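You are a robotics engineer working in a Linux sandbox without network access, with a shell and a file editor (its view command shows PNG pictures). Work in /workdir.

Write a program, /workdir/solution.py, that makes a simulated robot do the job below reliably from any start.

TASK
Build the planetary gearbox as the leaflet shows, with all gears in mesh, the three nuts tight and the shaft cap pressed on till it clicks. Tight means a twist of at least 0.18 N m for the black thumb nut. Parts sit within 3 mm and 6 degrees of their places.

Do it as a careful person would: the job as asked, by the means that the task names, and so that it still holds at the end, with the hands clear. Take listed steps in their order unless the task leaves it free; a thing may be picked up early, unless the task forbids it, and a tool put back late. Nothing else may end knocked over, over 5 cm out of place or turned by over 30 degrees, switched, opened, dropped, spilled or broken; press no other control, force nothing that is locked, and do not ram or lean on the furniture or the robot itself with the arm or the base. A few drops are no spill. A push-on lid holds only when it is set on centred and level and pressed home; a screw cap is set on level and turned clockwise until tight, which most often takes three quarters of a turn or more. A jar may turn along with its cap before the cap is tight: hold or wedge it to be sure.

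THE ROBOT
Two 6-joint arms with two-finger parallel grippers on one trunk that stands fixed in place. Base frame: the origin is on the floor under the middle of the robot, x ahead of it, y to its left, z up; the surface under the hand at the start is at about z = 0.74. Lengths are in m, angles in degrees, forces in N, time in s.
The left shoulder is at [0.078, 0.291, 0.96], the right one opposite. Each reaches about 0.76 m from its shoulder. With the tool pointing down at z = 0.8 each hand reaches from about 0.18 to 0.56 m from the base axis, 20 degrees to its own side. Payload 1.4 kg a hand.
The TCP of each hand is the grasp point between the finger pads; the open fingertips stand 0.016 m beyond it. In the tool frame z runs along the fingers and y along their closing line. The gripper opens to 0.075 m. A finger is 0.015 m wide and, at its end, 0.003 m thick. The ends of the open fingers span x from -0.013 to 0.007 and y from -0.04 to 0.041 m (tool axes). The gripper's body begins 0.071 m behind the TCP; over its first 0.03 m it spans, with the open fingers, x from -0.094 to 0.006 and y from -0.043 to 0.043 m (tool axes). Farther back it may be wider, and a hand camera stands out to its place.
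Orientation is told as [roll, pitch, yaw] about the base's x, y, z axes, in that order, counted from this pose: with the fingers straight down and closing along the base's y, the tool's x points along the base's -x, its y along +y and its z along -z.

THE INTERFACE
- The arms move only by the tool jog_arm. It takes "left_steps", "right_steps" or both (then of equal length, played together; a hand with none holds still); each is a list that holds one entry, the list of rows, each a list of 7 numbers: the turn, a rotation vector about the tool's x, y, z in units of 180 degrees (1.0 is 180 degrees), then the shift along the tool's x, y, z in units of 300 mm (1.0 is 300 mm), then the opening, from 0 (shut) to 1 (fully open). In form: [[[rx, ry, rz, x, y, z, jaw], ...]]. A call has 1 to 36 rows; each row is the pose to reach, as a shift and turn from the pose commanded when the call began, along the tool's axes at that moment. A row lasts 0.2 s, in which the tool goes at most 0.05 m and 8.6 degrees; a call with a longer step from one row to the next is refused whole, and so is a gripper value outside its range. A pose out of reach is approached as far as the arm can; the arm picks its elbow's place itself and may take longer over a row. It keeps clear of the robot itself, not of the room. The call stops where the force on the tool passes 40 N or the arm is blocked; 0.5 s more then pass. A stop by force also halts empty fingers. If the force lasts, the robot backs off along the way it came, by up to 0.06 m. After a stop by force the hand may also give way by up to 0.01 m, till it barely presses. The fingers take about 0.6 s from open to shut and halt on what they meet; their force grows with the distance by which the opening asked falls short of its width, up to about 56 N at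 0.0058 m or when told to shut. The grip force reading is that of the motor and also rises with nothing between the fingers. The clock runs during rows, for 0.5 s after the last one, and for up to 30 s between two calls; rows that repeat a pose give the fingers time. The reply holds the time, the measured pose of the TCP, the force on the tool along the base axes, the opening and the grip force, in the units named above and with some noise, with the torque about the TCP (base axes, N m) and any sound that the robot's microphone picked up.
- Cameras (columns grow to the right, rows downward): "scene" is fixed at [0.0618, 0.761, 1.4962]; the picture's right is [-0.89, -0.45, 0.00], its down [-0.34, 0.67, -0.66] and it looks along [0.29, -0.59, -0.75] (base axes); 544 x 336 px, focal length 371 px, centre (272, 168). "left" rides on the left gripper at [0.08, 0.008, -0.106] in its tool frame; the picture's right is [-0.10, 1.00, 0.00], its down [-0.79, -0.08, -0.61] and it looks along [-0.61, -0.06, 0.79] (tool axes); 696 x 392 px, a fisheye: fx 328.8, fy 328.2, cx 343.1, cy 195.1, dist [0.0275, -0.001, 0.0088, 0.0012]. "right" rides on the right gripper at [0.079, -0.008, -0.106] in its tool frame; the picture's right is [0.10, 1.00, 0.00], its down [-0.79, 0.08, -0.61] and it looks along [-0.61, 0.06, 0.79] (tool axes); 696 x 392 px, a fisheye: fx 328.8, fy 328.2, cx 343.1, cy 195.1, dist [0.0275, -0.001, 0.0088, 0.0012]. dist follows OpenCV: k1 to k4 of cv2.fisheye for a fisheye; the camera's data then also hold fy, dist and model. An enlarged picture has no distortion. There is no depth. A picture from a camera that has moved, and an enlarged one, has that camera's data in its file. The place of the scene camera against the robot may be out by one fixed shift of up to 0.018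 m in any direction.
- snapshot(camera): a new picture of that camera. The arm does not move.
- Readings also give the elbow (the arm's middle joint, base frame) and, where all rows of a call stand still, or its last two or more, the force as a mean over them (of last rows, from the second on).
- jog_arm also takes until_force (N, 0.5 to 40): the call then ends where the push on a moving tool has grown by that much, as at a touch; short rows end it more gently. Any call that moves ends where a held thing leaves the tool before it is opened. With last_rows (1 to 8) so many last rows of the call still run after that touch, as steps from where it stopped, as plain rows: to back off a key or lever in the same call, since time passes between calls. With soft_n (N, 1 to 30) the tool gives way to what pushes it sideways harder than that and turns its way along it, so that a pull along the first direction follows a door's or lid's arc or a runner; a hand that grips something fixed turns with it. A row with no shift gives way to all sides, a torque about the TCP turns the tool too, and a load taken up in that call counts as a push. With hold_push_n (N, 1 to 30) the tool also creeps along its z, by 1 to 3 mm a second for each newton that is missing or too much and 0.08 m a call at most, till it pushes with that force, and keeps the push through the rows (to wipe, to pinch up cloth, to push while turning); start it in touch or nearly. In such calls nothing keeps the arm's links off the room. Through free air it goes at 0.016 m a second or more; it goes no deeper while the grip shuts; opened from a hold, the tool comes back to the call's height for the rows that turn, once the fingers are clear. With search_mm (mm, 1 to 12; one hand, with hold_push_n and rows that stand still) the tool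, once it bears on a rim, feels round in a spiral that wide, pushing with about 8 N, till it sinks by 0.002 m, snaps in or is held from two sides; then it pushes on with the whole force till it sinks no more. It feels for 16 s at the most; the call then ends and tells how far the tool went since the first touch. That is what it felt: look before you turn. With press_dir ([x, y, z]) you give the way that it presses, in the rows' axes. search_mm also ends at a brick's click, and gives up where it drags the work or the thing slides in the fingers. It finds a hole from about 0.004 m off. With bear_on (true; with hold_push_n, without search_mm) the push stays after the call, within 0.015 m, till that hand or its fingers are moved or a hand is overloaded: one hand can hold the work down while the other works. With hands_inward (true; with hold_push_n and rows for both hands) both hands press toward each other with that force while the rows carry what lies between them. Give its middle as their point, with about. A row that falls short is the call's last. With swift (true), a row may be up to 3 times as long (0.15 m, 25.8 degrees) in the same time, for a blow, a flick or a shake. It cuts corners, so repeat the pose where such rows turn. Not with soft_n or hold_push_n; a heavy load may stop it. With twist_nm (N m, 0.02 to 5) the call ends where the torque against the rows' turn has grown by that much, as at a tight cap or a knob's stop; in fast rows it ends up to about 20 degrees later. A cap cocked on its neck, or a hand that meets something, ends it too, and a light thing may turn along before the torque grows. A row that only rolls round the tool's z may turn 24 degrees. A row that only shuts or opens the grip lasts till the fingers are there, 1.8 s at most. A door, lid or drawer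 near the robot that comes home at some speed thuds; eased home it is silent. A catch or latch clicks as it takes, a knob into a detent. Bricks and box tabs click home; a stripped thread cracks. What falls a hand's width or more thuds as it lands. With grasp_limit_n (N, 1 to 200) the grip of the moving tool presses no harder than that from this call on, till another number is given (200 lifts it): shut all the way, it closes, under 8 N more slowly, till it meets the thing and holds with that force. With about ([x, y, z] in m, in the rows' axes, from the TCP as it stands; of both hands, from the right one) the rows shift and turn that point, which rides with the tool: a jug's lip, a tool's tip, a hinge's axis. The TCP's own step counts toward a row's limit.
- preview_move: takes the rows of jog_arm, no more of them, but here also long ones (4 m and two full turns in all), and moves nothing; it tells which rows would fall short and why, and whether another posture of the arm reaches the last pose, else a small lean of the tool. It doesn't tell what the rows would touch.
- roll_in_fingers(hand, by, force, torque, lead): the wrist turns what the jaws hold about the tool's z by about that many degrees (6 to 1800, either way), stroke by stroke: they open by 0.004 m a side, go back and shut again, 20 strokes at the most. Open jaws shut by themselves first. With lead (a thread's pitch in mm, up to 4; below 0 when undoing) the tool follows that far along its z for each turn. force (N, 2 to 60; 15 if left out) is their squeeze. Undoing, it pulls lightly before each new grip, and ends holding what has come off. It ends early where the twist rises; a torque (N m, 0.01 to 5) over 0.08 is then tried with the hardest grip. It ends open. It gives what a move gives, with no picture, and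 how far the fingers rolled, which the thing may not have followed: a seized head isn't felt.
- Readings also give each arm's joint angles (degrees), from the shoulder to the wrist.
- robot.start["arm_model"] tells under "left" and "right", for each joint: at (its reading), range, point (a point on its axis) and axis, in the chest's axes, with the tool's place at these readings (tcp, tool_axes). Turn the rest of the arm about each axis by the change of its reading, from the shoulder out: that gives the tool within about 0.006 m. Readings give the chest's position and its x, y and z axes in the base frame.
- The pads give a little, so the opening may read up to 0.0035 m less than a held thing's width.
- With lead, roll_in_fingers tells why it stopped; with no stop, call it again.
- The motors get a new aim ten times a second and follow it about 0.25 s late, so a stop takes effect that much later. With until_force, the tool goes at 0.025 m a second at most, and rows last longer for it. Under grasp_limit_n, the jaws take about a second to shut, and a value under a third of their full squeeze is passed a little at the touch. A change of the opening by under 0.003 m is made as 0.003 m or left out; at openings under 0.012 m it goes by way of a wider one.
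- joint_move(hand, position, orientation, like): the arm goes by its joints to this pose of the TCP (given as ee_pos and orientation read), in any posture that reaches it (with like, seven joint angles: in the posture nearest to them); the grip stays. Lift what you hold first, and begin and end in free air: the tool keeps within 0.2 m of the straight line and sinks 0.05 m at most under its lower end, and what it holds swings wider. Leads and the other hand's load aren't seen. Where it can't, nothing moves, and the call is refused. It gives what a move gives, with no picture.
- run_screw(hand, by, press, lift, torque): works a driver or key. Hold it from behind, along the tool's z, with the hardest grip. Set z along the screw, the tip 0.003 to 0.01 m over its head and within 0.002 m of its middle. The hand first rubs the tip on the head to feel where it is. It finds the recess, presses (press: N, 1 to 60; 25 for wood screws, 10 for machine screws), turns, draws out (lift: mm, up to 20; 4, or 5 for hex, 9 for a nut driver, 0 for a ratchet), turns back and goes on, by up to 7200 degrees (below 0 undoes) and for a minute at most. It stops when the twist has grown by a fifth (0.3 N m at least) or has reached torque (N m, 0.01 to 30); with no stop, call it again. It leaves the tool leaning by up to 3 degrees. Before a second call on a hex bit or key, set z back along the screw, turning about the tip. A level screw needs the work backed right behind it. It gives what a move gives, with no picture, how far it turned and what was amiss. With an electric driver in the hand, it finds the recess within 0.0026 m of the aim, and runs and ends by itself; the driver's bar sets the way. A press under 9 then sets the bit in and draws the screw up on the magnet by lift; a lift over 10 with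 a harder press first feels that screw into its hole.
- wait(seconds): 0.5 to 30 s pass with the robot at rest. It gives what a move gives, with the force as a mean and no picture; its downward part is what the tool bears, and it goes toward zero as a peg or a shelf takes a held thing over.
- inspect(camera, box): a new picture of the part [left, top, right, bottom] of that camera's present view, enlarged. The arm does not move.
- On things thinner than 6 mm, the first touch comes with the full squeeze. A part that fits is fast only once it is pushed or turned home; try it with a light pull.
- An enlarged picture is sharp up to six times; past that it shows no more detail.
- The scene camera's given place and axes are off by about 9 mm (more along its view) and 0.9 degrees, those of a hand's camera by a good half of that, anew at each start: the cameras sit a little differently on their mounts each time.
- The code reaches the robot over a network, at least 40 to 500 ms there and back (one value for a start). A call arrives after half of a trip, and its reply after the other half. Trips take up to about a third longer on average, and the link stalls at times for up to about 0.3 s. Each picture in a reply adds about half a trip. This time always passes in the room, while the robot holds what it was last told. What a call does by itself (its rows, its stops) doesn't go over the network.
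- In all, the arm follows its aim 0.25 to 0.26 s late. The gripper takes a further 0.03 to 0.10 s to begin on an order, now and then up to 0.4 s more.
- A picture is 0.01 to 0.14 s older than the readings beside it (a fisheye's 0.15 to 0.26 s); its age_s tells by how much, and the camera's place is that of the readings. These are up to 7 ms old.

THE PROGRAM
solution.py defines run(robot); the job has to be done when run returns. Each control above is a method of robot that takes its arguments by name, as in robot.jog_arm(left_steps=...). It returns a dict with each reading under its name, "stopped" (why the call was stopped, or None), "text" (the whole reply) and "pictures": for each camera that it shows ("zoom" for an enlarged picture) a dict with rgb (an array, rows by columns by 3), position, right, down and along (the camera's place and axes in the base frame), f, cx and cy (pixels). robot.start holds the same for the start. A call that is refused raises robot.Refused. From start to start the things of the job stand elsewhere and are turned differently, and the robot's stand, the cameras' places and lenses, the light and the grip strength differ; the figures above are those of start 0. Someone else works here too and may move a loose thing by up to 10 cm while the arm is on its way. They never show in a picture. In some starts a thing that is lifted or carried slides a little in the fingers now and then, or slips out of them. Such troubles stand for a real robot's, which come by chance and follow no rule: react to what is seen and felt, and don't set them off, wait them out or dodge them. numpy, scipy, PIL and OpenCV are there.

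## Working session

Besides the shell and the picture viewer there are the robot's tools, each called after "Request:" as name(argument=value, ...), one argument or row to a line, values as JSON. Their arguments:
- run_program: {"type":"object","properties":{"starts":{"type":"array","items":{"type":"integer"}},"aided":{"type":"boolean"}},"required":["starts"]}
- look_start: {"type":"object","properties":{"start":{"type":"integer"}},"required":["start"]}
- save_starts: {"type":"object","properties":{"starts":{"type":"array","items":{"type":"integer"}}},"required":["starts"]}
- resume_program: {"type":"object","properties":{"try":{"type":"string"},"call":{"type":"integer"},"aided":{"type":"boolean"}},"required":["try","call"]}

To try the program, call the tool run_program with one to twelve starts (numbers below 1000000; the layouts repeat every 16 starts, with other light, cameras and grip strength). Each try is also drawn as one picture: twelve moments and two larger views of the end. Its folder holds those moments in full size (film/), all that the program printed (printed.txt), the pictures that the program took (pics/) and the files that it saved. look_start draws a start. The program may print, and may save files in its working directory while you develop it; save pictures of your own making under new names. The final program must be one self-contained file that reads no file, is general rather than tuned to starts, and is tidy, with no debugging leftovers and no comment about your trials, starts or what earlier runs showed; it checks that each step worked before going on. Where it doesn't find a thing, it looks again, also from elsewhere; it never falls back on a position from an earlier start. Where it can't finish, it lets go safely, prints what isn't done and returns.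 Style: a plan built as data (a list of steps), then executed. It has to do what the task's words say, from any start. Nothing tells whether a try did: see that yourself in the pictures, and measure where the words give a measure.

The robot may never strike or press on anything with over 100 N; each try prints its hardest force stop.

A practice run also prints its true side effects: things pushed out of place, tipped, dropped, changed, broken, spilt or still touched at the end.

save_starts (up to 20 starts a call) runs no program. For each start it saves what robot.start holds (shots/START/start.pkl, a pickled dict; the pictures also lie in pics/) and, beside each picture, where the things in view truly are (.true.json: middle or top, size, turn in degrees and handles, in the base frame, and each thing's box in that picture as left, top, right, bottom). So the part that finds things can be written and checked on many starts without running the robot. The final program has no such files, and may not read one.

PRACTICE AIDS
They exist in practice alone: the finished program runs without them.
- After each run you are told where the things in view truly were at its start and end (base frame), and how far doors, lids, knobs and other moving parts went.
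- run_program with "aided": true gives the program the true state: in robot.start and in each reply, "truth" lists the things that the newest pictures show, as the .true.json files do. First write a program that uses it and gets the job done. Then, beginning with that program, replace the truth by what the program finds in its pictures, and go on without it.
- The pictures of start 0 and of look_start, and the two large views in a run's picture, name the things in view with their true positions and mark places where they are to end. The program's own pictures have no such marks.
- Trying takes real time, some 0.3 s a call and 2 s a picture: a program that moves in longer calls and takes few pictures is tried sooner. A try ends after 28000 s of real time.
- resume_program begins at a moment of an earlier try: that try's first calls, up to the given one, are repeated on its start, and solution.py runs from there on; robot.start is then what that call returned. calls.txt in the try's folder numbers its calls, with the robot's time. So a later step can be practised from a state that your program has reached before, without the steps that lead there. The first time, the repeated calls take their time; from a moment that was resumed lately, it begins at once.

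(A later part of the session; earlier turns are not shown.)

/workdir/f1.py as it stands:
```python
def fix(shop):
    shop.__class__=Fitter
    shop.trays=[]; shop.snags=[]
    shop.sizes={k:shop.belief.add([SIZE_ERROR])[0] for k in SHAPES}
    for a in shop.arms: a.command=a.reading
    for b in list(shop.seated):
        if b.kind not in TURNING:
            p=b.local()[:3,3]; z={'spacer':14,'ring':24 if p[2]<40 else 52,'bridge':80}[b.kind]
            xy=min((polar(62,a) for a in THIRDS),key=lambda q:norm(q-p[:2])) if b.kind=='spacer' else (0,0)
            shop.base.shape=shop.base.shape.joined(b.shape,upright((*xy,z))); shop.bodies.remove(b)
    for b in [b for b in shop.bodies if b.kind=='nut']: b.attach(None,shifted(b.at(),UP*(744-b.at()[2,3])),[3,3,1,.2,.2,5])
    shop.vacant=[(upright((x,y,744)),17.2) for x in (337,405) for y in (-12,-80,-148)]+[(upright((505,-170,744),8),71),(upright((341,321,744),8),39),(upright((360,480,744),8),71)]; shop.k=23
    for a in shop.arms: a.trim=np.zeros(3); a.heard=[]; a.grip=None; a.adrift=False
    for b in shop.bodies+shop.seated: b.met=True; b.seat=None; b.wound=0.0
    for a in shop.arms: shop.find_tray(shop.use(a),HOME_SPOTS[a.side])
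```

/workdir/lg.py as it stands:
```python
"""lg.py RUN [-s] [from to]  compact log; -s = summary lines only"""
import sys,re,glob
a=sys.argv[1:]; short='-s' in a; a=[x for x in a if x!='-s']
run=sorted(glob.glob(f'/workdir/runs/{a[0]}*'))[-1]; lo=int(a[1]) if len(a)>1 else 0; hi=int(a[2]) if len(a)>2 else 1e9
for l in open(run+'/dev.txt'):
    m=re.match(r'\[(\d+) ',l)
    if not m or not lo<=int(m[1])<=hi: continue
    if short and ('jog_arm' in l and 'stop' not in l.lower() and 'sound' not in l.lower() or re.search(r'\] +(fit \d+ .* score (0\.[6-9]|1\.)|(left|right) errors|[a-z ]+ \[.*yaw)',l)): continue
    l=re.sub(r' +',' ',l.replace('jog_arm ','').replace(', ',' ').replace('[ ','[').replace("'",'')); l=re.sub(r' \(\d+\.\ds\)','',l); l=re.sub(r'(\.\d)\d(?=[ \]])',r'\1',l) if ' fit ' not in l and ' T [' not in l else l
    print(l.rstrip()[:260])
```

```bash
cd /workdir && grep -hE 'stroke .* by .* 2 stopped' runs/033*/dev.txt | sed -E 's/.*by ([-0-9.]+) 2 stopped (in row [0-9]+|[a-z ]+).*/\1 \2/' | tr '\n' ';'; echo; grep -hE 'stroke .* by .* 1 stopped' runs/033*/dev.txt | sed -E 's/.*by ([-0-9.]+) 1 stopped (in row [0-9]+|[a-z ]+).*/\1 \2/' | tr '\n' ';'; echo; python lg.py 033_start36 | grep -B12 -A12 'by 14.* 2 stopped\|by 13.* 2 stopped' | grep -vE 'crept|lag' | cut -c1-220
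```

```text
2.3 in row 3;1.0 in row 2;1.6 in row 3;5.7 in row 3;3.3 in row 3;5.4 in row 3;1.2 in row 3;2.4 in row 3;1.4 in row 3;2.9 in row 3;9.8 in row 4;2.6 in row 3;3.5 in row 3;7.3 in row 4;8.2 in row 4;0.2 in row 2;10.3 in row 4;1.8 in row 3;6.1 in row 3;6.0 in row 3;3.5 in row 3;1.0 in row 3;13.6 in row 5;2.4 in row 3;2.4 in row 3;1.4 in row 3;2.3 in row 3;
10.2 in row 4;6.8 in row 3;21.3 in row 7;13.1 in row 5;13.4 in row 5;18.1 in row 6;25.3 in row 8;20.8 in row 7;26.3 in row 9;13.0 in row 5;16.8 in row 6;24.0 in row 8;14.7 in row 5;15.2 in row 5;6.0 in row 3;19.5 in row 7;24.5 in row 8;12.1 in row 5;18.9 in row 6;1.9 in row 3;9.6 in row 4;14.6 in row 5;11.9 in row 5;24.8 in row 8;27.3 in row 9;23.9 in row 8;17.1 in row 6;25.7 in row 8;8.5 in row 4;
[515 1342s] stroke 15 to go -27 by 27.3 1 stopped in row 9 (right hand): the torque grew by the amount asked; the commanded pose is now the measured one 87.32832353866638
[516 1345s] right 8 {swift: True} [269.8 152.9 852.1] [-2.7 -10.3 131.7] F [-2.4 -4.1 0.1] T [0.0 -0.03 -0.03] gap 46.4 0.1
[518 1345s] fit 370 r base score 0.70 n 883 d [-2.26 -0.23 0.02 0.06 0.13 -1.93] at [329.45 119.66 739.13] yaw 36.6
[518 1345s] fit 371 r nut score 0.85 n 232 d [1.41 0.88 1.93 -0.01 -0.36 3.1 ] at [273.96 143.21 828.17] yaw -69.9
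[519 1349s] right 1 [269.2 152.5 850.7] [-2.7 -10.2 132.0] F [3.7 5.1 1.6] T [0.02 -0.14 -0.02] gap 24.6 57.3
[520 1351s] right 5 [268.9 152.4 848.7] [-3.1 -10.3 131.5] F [2.4 3.6 11.1] T [-0.12 0.31 0.12] gap 24.6 57.2
[521 1354s] right 9 {twist_nm: 0.3} [269.7 152.4 849.6] [-3.0 -11.1 116.4] F [-2.7 -6.9 0.6] T [-0.19 0.33 -0.14] gap 24.6 57.2 stopped in row 5 (right hand): the torque grew by the amount asked; the commanded pose is no
[521 1354s] stroke 16 to go -55 by 13.6 2 stopped in row 5 (right hand): the torque grew by the amount asked; the commanded pose is now the measured one 87.29939136367153
[522 1356s] right 7 {swift: True} [269.6 153.7 852.9] [-3.0 -10.3 130.4] F [-2.0 -4.0 -0.7] T [-0.01 -0.04 0.01] gap 45.6 0.0
[524 1356s] fit 372 r base score 0.23 n 831 d [-0.02 -0.74 -0.15 -0.01 0.04 -0.24] at [330.65 119.8 738.94] yaw 36.8
[524 1356s] fit 373 r base score 0.65 n 902 d [-5.27 -0.38 0.06 0. -0.04 -5.37] at [326.24 116.92 739.14] yaw 31.7
[524 1356s] fit 374 r nut score 0.86 n 232 d [1.59 1.02 1.83 0.31 -0.19 3.1 ] at [272.36 144.63 828.15] yaw -85.9
[525 1363s] right 3 [265.9 155.2 852.9] [-2.6 -10.9 125.4] F [1.2 1.3 1.3] T [-0.01 0.0 0.03] gap 45.6 0.0
[526 1365s] right 6 [264.3 154.4 895.3] [-2.4 -11.0 125.7] F [2.3 5.9 0.8] T [-0.03 0.03 0.03] gap 45.6 0.0
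[526 1365s] tight at [-31.2 53.8 87.2]
[526 1365s] STEP 21 a nut on a post
```

```bash
cd /workdir; ls; wc -l src/*.py; cat cfg.py; cat z_main.py m_dev.py hooks.py
```

```text
__pycache__
build.py
cfg.py
crop.py
dev.py
e1.py
ed.py
f1.py
gv.py
hooks.py
lg.py
load.py
m_collect.py
m_dev.py
m_survey.py
m_wig.py
m_x.py
mem.log
mk.py
mont.py
pics
runs
shots
solution.py
src
src_v1
src_v2
src_v3
start0
t1.py
t10.py
t11.py
t12.py
t13.py
t14.py
t15.py
t16.py
t17.py
t18.py
t19.py
t2.py
t20.py
t21.py
t22.py
t23.py
t24.py
t25.py
t26.py
t27.py
t3.py
t4.py
t5.py
t6.py
t7.py
t8.py
t9.py
v
x1.py
x2.py
x3.py
x4.py
x5.py
x6.py
x_cap.py
z_main.py
   83 src/a_geom.py
  147 src/b_shape.py
   68 src/c_parts.py
  189 src/d_fit.py
   86 src/e_hand.py
  281 src/f_arm.py
   82 src/g_spots.py
  231 src/h_scene.py
  100 src/i_ways.py
  281 src/j_work.py
   94 src/k_fasten.py
   57 src/m_plan.py
 1699 total
attempts=8
if t0>1: resume='014_start16/state_15_c337.pkl'; fix='f1.py'
ATTEMPTS = 8


def perform(shop, name, move, *details):
    """Does one step, setting things right and trying again after a trouble. Returns whether it is done."""
    for attempt in range(ATTEMPTS):
        try:
            if attempt:
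                shop.recover()
            move(shop, *details)
            return True
        except (Trouble, shop.left.robot.Refused) as trouble:
            print(f"{name}: {trouble}")
    return False


def run(robot):
    shop, steps = Fitter(robot, KIT), list(PLAN)
    while steps and perform(shop, *steps[0]):
        steps.pop(0)
    shop.leave()
    print("not done: " + ", ".join(step[0] for step in steps) if steps else "the gearbox is built")
import traceback
def truth_line():
    t=getattr(DEV,'truth',None)
    return '; '.join(f"{x['name']} {np.array(x.get('middle',x.get('top')))*1000}" for x in t) if t else ''
def run(robot):
    robot=Counting(robot)
    cfg=dict(resume=None,stop=99,extra=None,keep=(),attempts=4); cfg['t0']=robot.start.get('time',999); exec(open('/workdir/cfg.py').read(),cfg); DEV.keep=cfg['keep']
    if cfg['resume']:
        Arm.heard=[]
        shop=restore('/workdir/runs/'+cfg['resume'],robot)
        for a in shop.arms:
            if a.side+'_ee_pos' in robot.start: a.read(robot.start)
        if cfg.get('fix'): exec(open('/workdir/'+cfg['fix']).read(),globals()); fix(shop)
    else: shop=Fitter(robot,KIT); shop.k=0
    ok=True
    while ok and shop.k<min(cfg['stop'],len(PLAN)):
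        name,move,*details=PLAN[shop.k]; ok=False
        for attempt in range(getattr(shop,'attempt',0),cfg['attempts']):
            shop.attempt=attempt; save(shop,f'state_{shop.k:02d}_c{DEV.calls}.pkl'); dlog('STEP',shop.k,name,attempt or '')
            try:
                if attempt: shop.recover()
                move(shop,*details); ok=True; break
            except (Trouble,robot.Refused) as e:
                print(DEV.calls,name,':',e); dlog('TROUBLE',repr(e))
        shop.k+=ok; shop.attempt=0
        if shop.k==1: dump(shop)
    save(shop,f'state_{shop.k:02d}_c{DEV.calls}.pkl')
    if cfg['extra']: exec(open('/workdir/'+cfg['extra']).read(),globals()); extra(shop,robot)
    dump(shop); shop.leave()
    if DEV.keep: pickle.dump(DEV.views,open('views.pkl','wb'))
    print('steps done',shop.k,'of',len(PLAN),'cpu %.0f'%time.process_time())
# ---- dev hooks (not part of the final program)
import os, pickle, sys, time, types, io
np.set_printoptions(precision=2, suppress=True, linewidth=170)
class DEV: calls=0; n=0; views=[]; log=None; t=0.0; keep=False
def dlog(*a):
    if DEV.log is None: DEV.log=open('dev.txt','w',buffering=1)
    print(f'[{DEV.calls} {DEV.t:.0f}s]',*a,file=DEV.log)
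class Counting:
    def __init__(s,robot): s.r=robot; s.start=robot.start; s.Refused=robot.Refused
    def __getattr__(s,name):
        def call(**kw):
            DEV.calls+=1
            r=getattr(s.r,name)(**kw); DEV.t=r.get('time',DEV.t); DEV.last=r
            if name not in ('inspect','snapshot'):
                side=kw.get('hand') or ('left' if 'left_steps' in kw else 'right')
                opts={k:v for k,v in kw.items() if not k.endswith('_steps')}; rows=kw.get(side+'_steps',[[]])[0]
                extra=[l for l in r['text'].split('\n') if not l.startswith(('left_','right_','time','chest','left joints allow','right joints allow'))]
                dlog('  ',name,side,len(rows),opts or '',np.array(r[side+'_ee_pos'])*1000,r[side+'_orientation'],'F',r[side+'_contact_force'],'T',r[side+'_wrist_torque'],'gap %.1f'%(1000*r[side+'_finger_gap']),r[side+'_finger_force'],' | '.join(extra)[:300])
            if 'truth' in r: DEV.truth=r['truth']
            return r
        return call
def overlay(view,shape,at,others,name):
    im=np.ascontiguousarray((255*(view.rgb[...,::-1]/255)**0.7).astype(np.uint8)); o=Outline(view,shape,at,others)
    for p,w in zip(o.pixels,o.weight): cv2.circle(im,tuple(int(v) for v in p*16),16,(0,255,0) if w>0.5 else (255,0,255),-1,cv2.LINE_AA,4)
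    cv2.putText(im,name,(5,24),0,0.8,(255,255,255),2); os.makedirs('fits',exist_ok=True); cv2.imwrite('fits/'+name.replace(' ','_')+'.jpg',im,[1,80])
_sight=Scene.sight
def sight(self,arm,view,body):
    t=time.time(); exp=body.at(); fit,take=_sight(self,arm,view,body); DEV.n+=1
    name=f'{DEV.n:04d} c{DEV.calls} {body.kind} {fit.score:.2f}'
    dlog(f'fit {DEV.n}',arm.side[0],body.kind,f'score {fit.score:.2f} n {fit.count} d',difference(fit.at,exp),'at',fit.at[:3,3],f'yaw {yaw_of(fit.at):.1f} ({time.time()-t:.1f}s)')
    oth=self.in_the_way(arm,body); overlay(view,body.shape,fit.at,oth,name)
    if DEV.keep and body.kind in DEV.keep: DEV.views.append(dict(n=DEV.n,kind=body.kind,rgb=view.rgb.astype(np.uint8),f=view.f,c=view.centre,cam=view.camera,at=fit.at,exp=exp,tool=arm.at(),gap=arm.gap,score=fit.score))
    return fit,take
Scene.sight=sight
_ff=Scene.find_fingers
def ff(self,arm):
    lk=arm.look; got=[]
    arm.look=lambda *a:(got.append(lk(*a)),got[-1])[1]
    _ff(self,arm); del arm.look; v=got[0]; v.camera=arm.camera(); overlay(v,Fingertips(arm.gap),arm.at(),(),f'0000 tips {arm.side}')
    dlog('mount',arm.side,self.belief.mean[arm.mount_error])
Scene.find_fingers=ff
def dump(scene):
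    sd=np.sqrt(np.diag(scene.belief.spread))
    for a in scene.arms: dlog(a.side,'errors',scene.belief.mean[a.errors],'sd',sd[a.errors],'mount',scene.belief.mean[a.mount_error],sd[a.mount_error])
    for b in scene.bodies: dlog(' ',b.kind,b.at()[:3,3],'yaw %.1f'%yaw_of(b.at()),sd[b.slot])
    dlog('sizes',{k:round(float(scene.belief.mean[i]),2) for k,i in scene.sizes.items()})
    dlog('missing',[b.kind for b in scene.missing])
class Saver(pickle.Pickler):
    def persistent_id(s,o):
        if isinstance(o,Counting): return ('robot',)
        if isinstance(o,Shape) and any(v is o for v in SHAPES.values()): return ('shape',next(k for k,v in SHAPES.items() if v is o))
        if isinstance(o,type) and globals().get(o.__name__) is o and o.__module__==Scene.__module__: return ('class',o.__name__)
def save(obj,name):
    with open(name,'wb') as f: Saver(f).dump((obj,DEV.calls,DEV.n))
def restore(name,robot):
    class U(pickle.Unpickler):
        def persistent_load(s,p): return robot if p[0]=='robot' else SHAPES[p[1]] if p[0]=='shape' else globals()[p[1]]
    obj,DEV.calls,DEV.n=U(open(name,'rb')).load(); return obj
_follow=Arm.follow
def follow(self,path,rest=1,**o):
    r=_follow(self,path,rest,**o); want=self.command
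    if len(path)>1: dlog('     lag',self.reading[:3,3]-want[:3,3],rotvec(self.reading[:3,:3]@want[:3,:3].T))
    return r
Arm.follow=follow
```

```bash
cd /workdir; cat src/a_*.py src/b_*.py src/c_*.py
```

```text
import itertools
import time
from collections import namedtuple

import cv2
import numpy as np
from scipy.linalg import block_diag
from scipy.spatial import ConvexHull
from scipy.spatial.transform import Rotation

# ------------------------------------------------------------------ poses (4 x 4, mm, degrees)

UP = np.array([0.0, 0.0, 1.0])


def pose(xyz=(0, 0, 0), turn=None):
    m = np.eye(4)
    m[:3, 3] = xyz
    if turn is not None:
        m[:3, :3] = turn
    return m


def spin(degrees):
    """Rotation matrix of a rotation vector given in degrees."""
    return Rotation.from_rotvec(np.asarray(degrees, float), degrees=True).as_matrix()


def rotvec(turn):
    return Rotation.from_matrix(turn[:3, :3]).as_rotvec(degrees=True)


def upright(xyz, yaw=0.0):
    return pose(xyz, spin(UP * yaw))


def inverse(m):
    return pose(-m[:3, :3].T @ m[:3, 3], m[:3, :3].T)


def apply(m, points):
    return np.asarray(points, float) @ m[:3, :3].T + m[:3, 3]


def shifted(m, xyz):
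    return pose(m[:3, 3] + xyz, m[:3, :3])


def turned(m, degrees, about):
    """The pose m turned by a rotation vector about a point."""
    r = spin(degrees)
    return pose(about + r @ (m[:3, 3] - about), r @ m[:3, :3])


def difference(m, reference):
    """Shift and turn that take the reference to m, along the reference's axes."""
    d = inverse(reference) @ m
    return np.r_[d[:3, 3], rotvec(d)]


def nudged(m, step):
    return m @ pose(step[:3], spin(step[3:]))


def yaw_of(m):
    return np.degrees(np.arctan2(m[1, 0] - m[0, 1], m[0, 0] + m[1, 1]))


def lean_of(m):
    return np.degrees(np.arccos(np.clip(m[2, 2], -1, 1)))


def wrap(angle, period=360.0):
    return (angle + period / 2) % period - period / 2


def polar(radius, degrees):
    a = np.radians(degrees)
    return np.stack([radius * np.cos(a), radius * np.sin(a)], -1)


def norm(v):
    return np.linalg.norm(v, axis=-1)
# ------------------------------------------------------------------ shapes made of upright slabs


def circle(radius, at=(0, 0)):
    return polar(radius, np.linspace(0, 360, int(24 + 2 * radius), endpoint=False)) + at


def hole(radius, at=(0, 0)):
    return circle(radius, at)[::-1]


def rotated(loop, degrees):
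    return np.asarray(loop, float) @ spin(UP * degrees)[:2, :2].T


class Slab:
    """Outlines (anticlockwise) and holes (clockwise) extruded from z0 to z1."""
    CELL = 0.25

    def __init__(self, loops, z0, z1, step=1.0, tone=0, seen=True):
        self.loops = [np.asarray(loop, float) for loop in loops]
        self.z0, self.z1, self.step, self.tone, self.seen = z0, z1, step, tone, seen
        corners = np.vstack(self.loops)
        self.low = corners.min(0) - 1
        self.size = np.ceil((corners.max(0) + 1 - self.low) / self.CELL).astype(int)
        self.mask = np.zeros(self.size[::-1], np.uint8)
        cv2.fillPoly(self.mask, [np.round((loop - self.low) / self.CELL * 16).astype(np.int32)
                                 for loop in self.loops], 1, shift=4)
        self.core = cv2.erode(self.mask, cv2.getStructuringElement(cv2.MORPH_ELLIPSE, (5, 5)))
        self.middle = (corners.min(0) + corners.max(0)) / 2
        self.radius = norm(corners - self.middle).max()

    def placed(self, at):
        """This slab at an upright pose."""
        loops = [rotated(loop, yaw_of(at)) + at[:2, 3] for loop in self.loops]
        return Slab(loops, self.z0 + at[2, 3], self.z1 + at[2, 3], self.step, self.tone, self.seen)

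    def covers(self, xy, mask):
        i = np.clip(((xy - self.low) / self.CELL + 0.5).astype(int), 0, self.size - 1)
        return mask[i[..., 1], i[..., 0]] > 0

    def holds(self, p):
        return (p[:, 2] > self.z0) & (p[:, 2] < self.z1) & self.covers(p[:, :2], self.mask)

    def hides(self, p, eye):
        """Which of the points p lie behind this slab as seen from the eye."""
        hidden = np.zeros(len(p), bool)
        margin = 0.3
        if self.z1 - self.z0 < 2 * margin:
            return hidden
        ray = eye - p
        rise = np.where(np.abs(ray[:, 2]) < 1e-6, 1e-6, ray[:, 2])
        ta, tb = (self.z0 + margin - p[:, 2]) / rise, (self.z1 - margin - p[:, 2]) / rise
        run = norm(ray[:, :2]) + 1e-6
        nearest = ((self.middle - p[:, :2]) * ray[:, :2]).sum(1) / run ** 2
        miss = norm(p[:, :2] + nearest[:, None] * ray[:, :2] - self.middle)
        half = np.sqrt(np.maximum(self.radius ** 2 - miss ** 2, 0)) / run
        t0 = np.maximum.reduce([np.minimum(ta, tb), nearest - half, np.zeros(len(p))])
        t1 = np.minimum.reduce([np.maximum(ta, tb), nearest + half, np.ones(len(p))])
        k = np.flatnonzero(t1 > t0)
        if len(k):
            count = int(np.clip(((t1 - t0) * run)[k].max() / 1.2, 4, 30))
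            t = t0[k, None] + (t1 - t0)[k, None] * np.linspace(0, 1, count)
            hidden[k] = self.covers(p[k, None, :2] + t[..., None] * ray[k, None, :2], self.core).any(1)
        return hidden

    def rims(self):
        """Rows of point, outward normal, and +1 on the top rim or -1 on the bottom rim."""
        rows = []
        for loop in self.loops:
            side = np.roll(loop, -1, 0) - loop
            ends = np.r_[0, np.cumsum(norm(side))]
            count = max(12, int(ends[-1] / self.step))
            s = (np.arange(count) + 0.5) * ends[-1] / count
            k = np.searchsorted(ends, s) - 1
            along = side[k] / norm(side[k])[:, None]
            xy = loop[k] + along * (s - ends[k])[:, None]
            for z, face in ((self.z1, 1), (self.z0, -1)):
                rows.append(np.c_[xy, np.full(count, z), along[:, 1], -along[:, 0], np.tile([0, face], (count, 1))])
        return np.vstack(rows)

    def skin(self):
        """Points all over the walls, some 2.5 mm apart."""
        xy = self.rims()
        xy = xy[xy[:, 6] > 0][::max(1, int(2.5 / self.step)), :2]
        return np.vstack([np.c_[xy, np.full(len(xy), z)] for z in np.arange(self.z1, self.z0, -5.0)])

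    def flanks(self, eye):
        """Rows as in rims, with 0 last, along the upright edges of the silhouette."""
        rows = [np.zeros((0, 7))]
        z = np.arange(self.z0 + 1, self.z1 - 0.5, self.step)
        for loop in self.loops:
            side = np.roll(loop, -1, 0) - loop
            out = np.c_[side[:, 1], -side[:, 0]] / norm(side)[:, None]
            facing = ((eye[:2] - loop) * out).sum(1) > 0
            before = np.roll(out, 1, 0)
            convex = before[:, 0] * out[:, 1] - before[:, 1] * out[:, 0] > 0
            for k in np.flatnonzero((facing != np.roll(facing, 1)) & convex):
                n = (out[k] + before[k]) / norm(out[k] + before[k])
                rows.append(np.c_[np.tile(loop[k], (len(z), 1)), z, np.tile([*n, 0, 0], (len(z), 1))])
        return np.vstack(rows)


class Shape:
    """A rigid part: its slabs, the turn after which it looks the same, and its colour."""

    def __init__(self, slabs, period=0, colour=None):
        self.slabs, self.period, self.colour = slabs, period, colour
        self.rims = [self.exposed(s, s.rims()) if s.seen else np.zeros((0, 7)) for s in slabs]
        self.radius = max(norm(np.vstack(s.loops)).max() for s in slabs)
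        self.height = max(s.z1 for s in slabs)
        self.skin = np.vstack([s.skin() for s in slabs if s.z1 - s.z0 > 1])

    def joined(self, other, at):
        """This shape with another one fixed to it."""
        return Shape([*self.slabs, *(slab.placed(at) for slab in other.slabs)], self.period, self.colour)

    def exposed(self, slab, rows):
        probe = rows[:, :3] + rows[:, 3:6] * 0.4 - np.outer(rows[:, 6], UP) * 0.3
        buried = np.zeros(len(rows), bool)
        for other in self.slabs:
            if other is not slab:
                buried |= other.holds(probe)
        return rows[~buried]

    def hides(self, p, eye):
        hidden = np.zeros(len(p), bool)
        for slab in self.slabs:
            k = np.flatnonzero(~hidden)
            hidden[k] = slab.hides(p[k], eye)
        return hidden

    def edges(self, eye):
        """The edges in sight of the eye. Rows of point, direction along, direction away, is-silhouette, tone."""
        found = []
        for slab, rims in zip(self.slabs, self.rims):
            if not slab.seen:
                continue
            rows = np.vstack([rims, self.exposed(slab, slab.flanks(eye))])
            point, out, face = rows[:, :3], rows[:, 3:6], rows[:, 6]
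            wall, level = ((eye - point) * out).sum(1) > 0, (eye[2] - point[:, 2]) * face > 0
            silhouette = (face == 0) | (wall != level)
            along = np.where(face[:, None] == 0, UP, out @ [[0, 1, 0], [-1, 0, 0], [0, 0, 0]])
            rows = np.c_[point, along, out + np.outer(face, UP), silhouette, slab.tone * silhouette]
            found.append(rows[wall | level | (face == 0)])
        rows = np.vstack(found)
        return rows[~self.hides(rows[:, :3] + 0.15 * rows[:, 6:9] * (1, 1, 0), eye)]
# ------------------------------------------------------------------ the kit (mm; z = 0 is a part's underside)

THIRDS = (0, 120, 240)
POST_CIRCLE, PIN_CIRCLE = 62.0, 30.0
PLATE_TOP, POST_TOP, SHAFT_TOP = 14.0, 100.0, 110.0


def spoke(start, end, half_width, degrees):
    tip = polar(half_width, np.linspace(-90, 90, 7)) + [end, 0]
    return rotated([(start, -half_width), *tip, (start, half_width)], degrees)


def wedge(r0, w0, r1, w1, degrees=0):
    return rotated([(r0, -w0), (r1, -w1), (r1, w1), (r0, w0)], degrees)


def pin(radius, at, z0, z1, step, bevel=1.0):
    return [Slab([circle(radius, at)], z0, z1 - bevel, step), Slab([circle(radius - bevel, at)], z1 - bevel - 0.5, z1, step)]


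def gear(phase):
    tooth = [(11.6, -1.88), (14.2, -2.08), (17.1, -0.77), (17.1, 0.77), (14.2, 2.08), (11.6, 1.88)]
    return [Slab([np.vstack([rotated(tooth, phase + a) for a in range(0, 360, 30)])], 1.3, 8.6),
            Slab([circle(11.9)], 0.4, 9.8)]


def carrier(z):
    slabs = [Slab([circle(13), hole(4.4)], z + 0.5, z + 7.8)]
    for a in THIRDS:
        slabs += [Slab([spoke(8, PIN_CIRCLE, 8.48, a)], z + 0.5, z + 7.8), *pin(4, polar(PIN_CIRCLE, a), z + 7.8, z + 26.1, 0.7)]
    return slabs


def hexagon(radius, phase):
    return polar(radius, np.arange(0, 360, 60) + phase)


def rounded(half_x, half_y, radius):
    return np.vstack([polar(radius, a + np.linspace(0, 90, 7)) + np.sign(polar(1, a + 45)) * (half_x - radius, half_y - radius)
                      for a in range(0, 360, 90)])


FLUTES = np.arange(0, 360, 5)
SHAPES = {
    "base": Shape([Slab([circle(74.9)], 2.9, 12.9, 2.0, tone=-1),
                   Slab([wedge(42, 0.35, 49, 0.35, a) for a in range(0, 360, 15)], PLATE_TOP, PLATE_TOP + 0.01, 1.5, tone=1),
                   *pin(4, (0, 0), PLATE_TOP, SHAFT_TOP, 2.0),
                   *(s for a in THIRDS for s in pin(2.75, polar(POST_CIRCLE, a), PLATE_TOP, POST_TOP, 2.0, 0.8))],
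                  120, "black"),
    "spacer": Shape([Slab([circle(8), hole(3.38)], 0.4, 9.55, 0.5)], 0, "white"),
    "red carrier": Shape(carrier(2), 120, "red"),
    "yellow carrier": Shape([*carrier(20), *gear(15), Slab([circle(8)], 9.8, 21)], 120, "yellow"),
    "ring": Shape([Slab([circle(53.95), hole(47.9)], 0.5, 27.45, 2.0),
                   *(Slab([spoke(52, POST_CIRCLE, 8, a), hole(3.3, polar(POST_CIRCLE, a))], 0.5, 27.45) for a in THIRDS),
                   Slab([wedge(43.2, 0.83, 48.1, 3.78, a) for a in range(5, 360, 10)], 1.4, 8.4, 1.5)], 120, "blue"),
    "planet": Shape([*gear(0), Slab([circle(8), hole(4.3)], 9.8, 18.7, 0.6)], 30, "orange"),
    "sun": Shape([*gear(15), Slab([circle(9)], 9.8, 34.7), Slab([hexagon(8.63, 0), hole(4.3)], 34.7, 46, 0.6)], 60, "white"),
    "bridge": Shape([Slab([circle(19.95), hole(9.55)], 0.5, 7.8),
                     *(Slab([spoke(14, POST_CIRCLE, 8.97, a), hole(3.36, polar(POST_CIRCLE, a))], 0.5, 7.8, 1.2)
                       for a in THIRDS)], 120, "blue"),
    "nut": Shape([Slab([polar(12.35 + 0.4 * np.cos(np.radians(12 * FLUTES)), FLUTES), hole(3.4)], 4.5, 13.9, 0.7, tone=-1),
                  Slab([circle(8)], 0, 4.5, seen=False)], 30, "black"),
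    "crank": Shape([Slab([circle(14), hexagon(8.94, 30)[::-1]], 0, 10.9), Slab([wedge(11, 6.9, 45, 6.9)], 0.2, 8.6),
                    Slab([circle(7, (38, 0))], 8.6, 30)], 360, "red"),
    "cap": Shape([Slab([circle(9.5)], 0, 9.1, 0.5), Slab([circle(9)], 9.1, 12, 0.5)], 0, "white"),
    "tray": Shape([Slab([rounded(149, 159, 13), rounded(146, 156, 10)[::-1]], 1, 12.5, 2.0)], 180),
    "snag": Shape([Slab([circle(3)], 0, 10)]),  # something unseen that a finger has met
}
```

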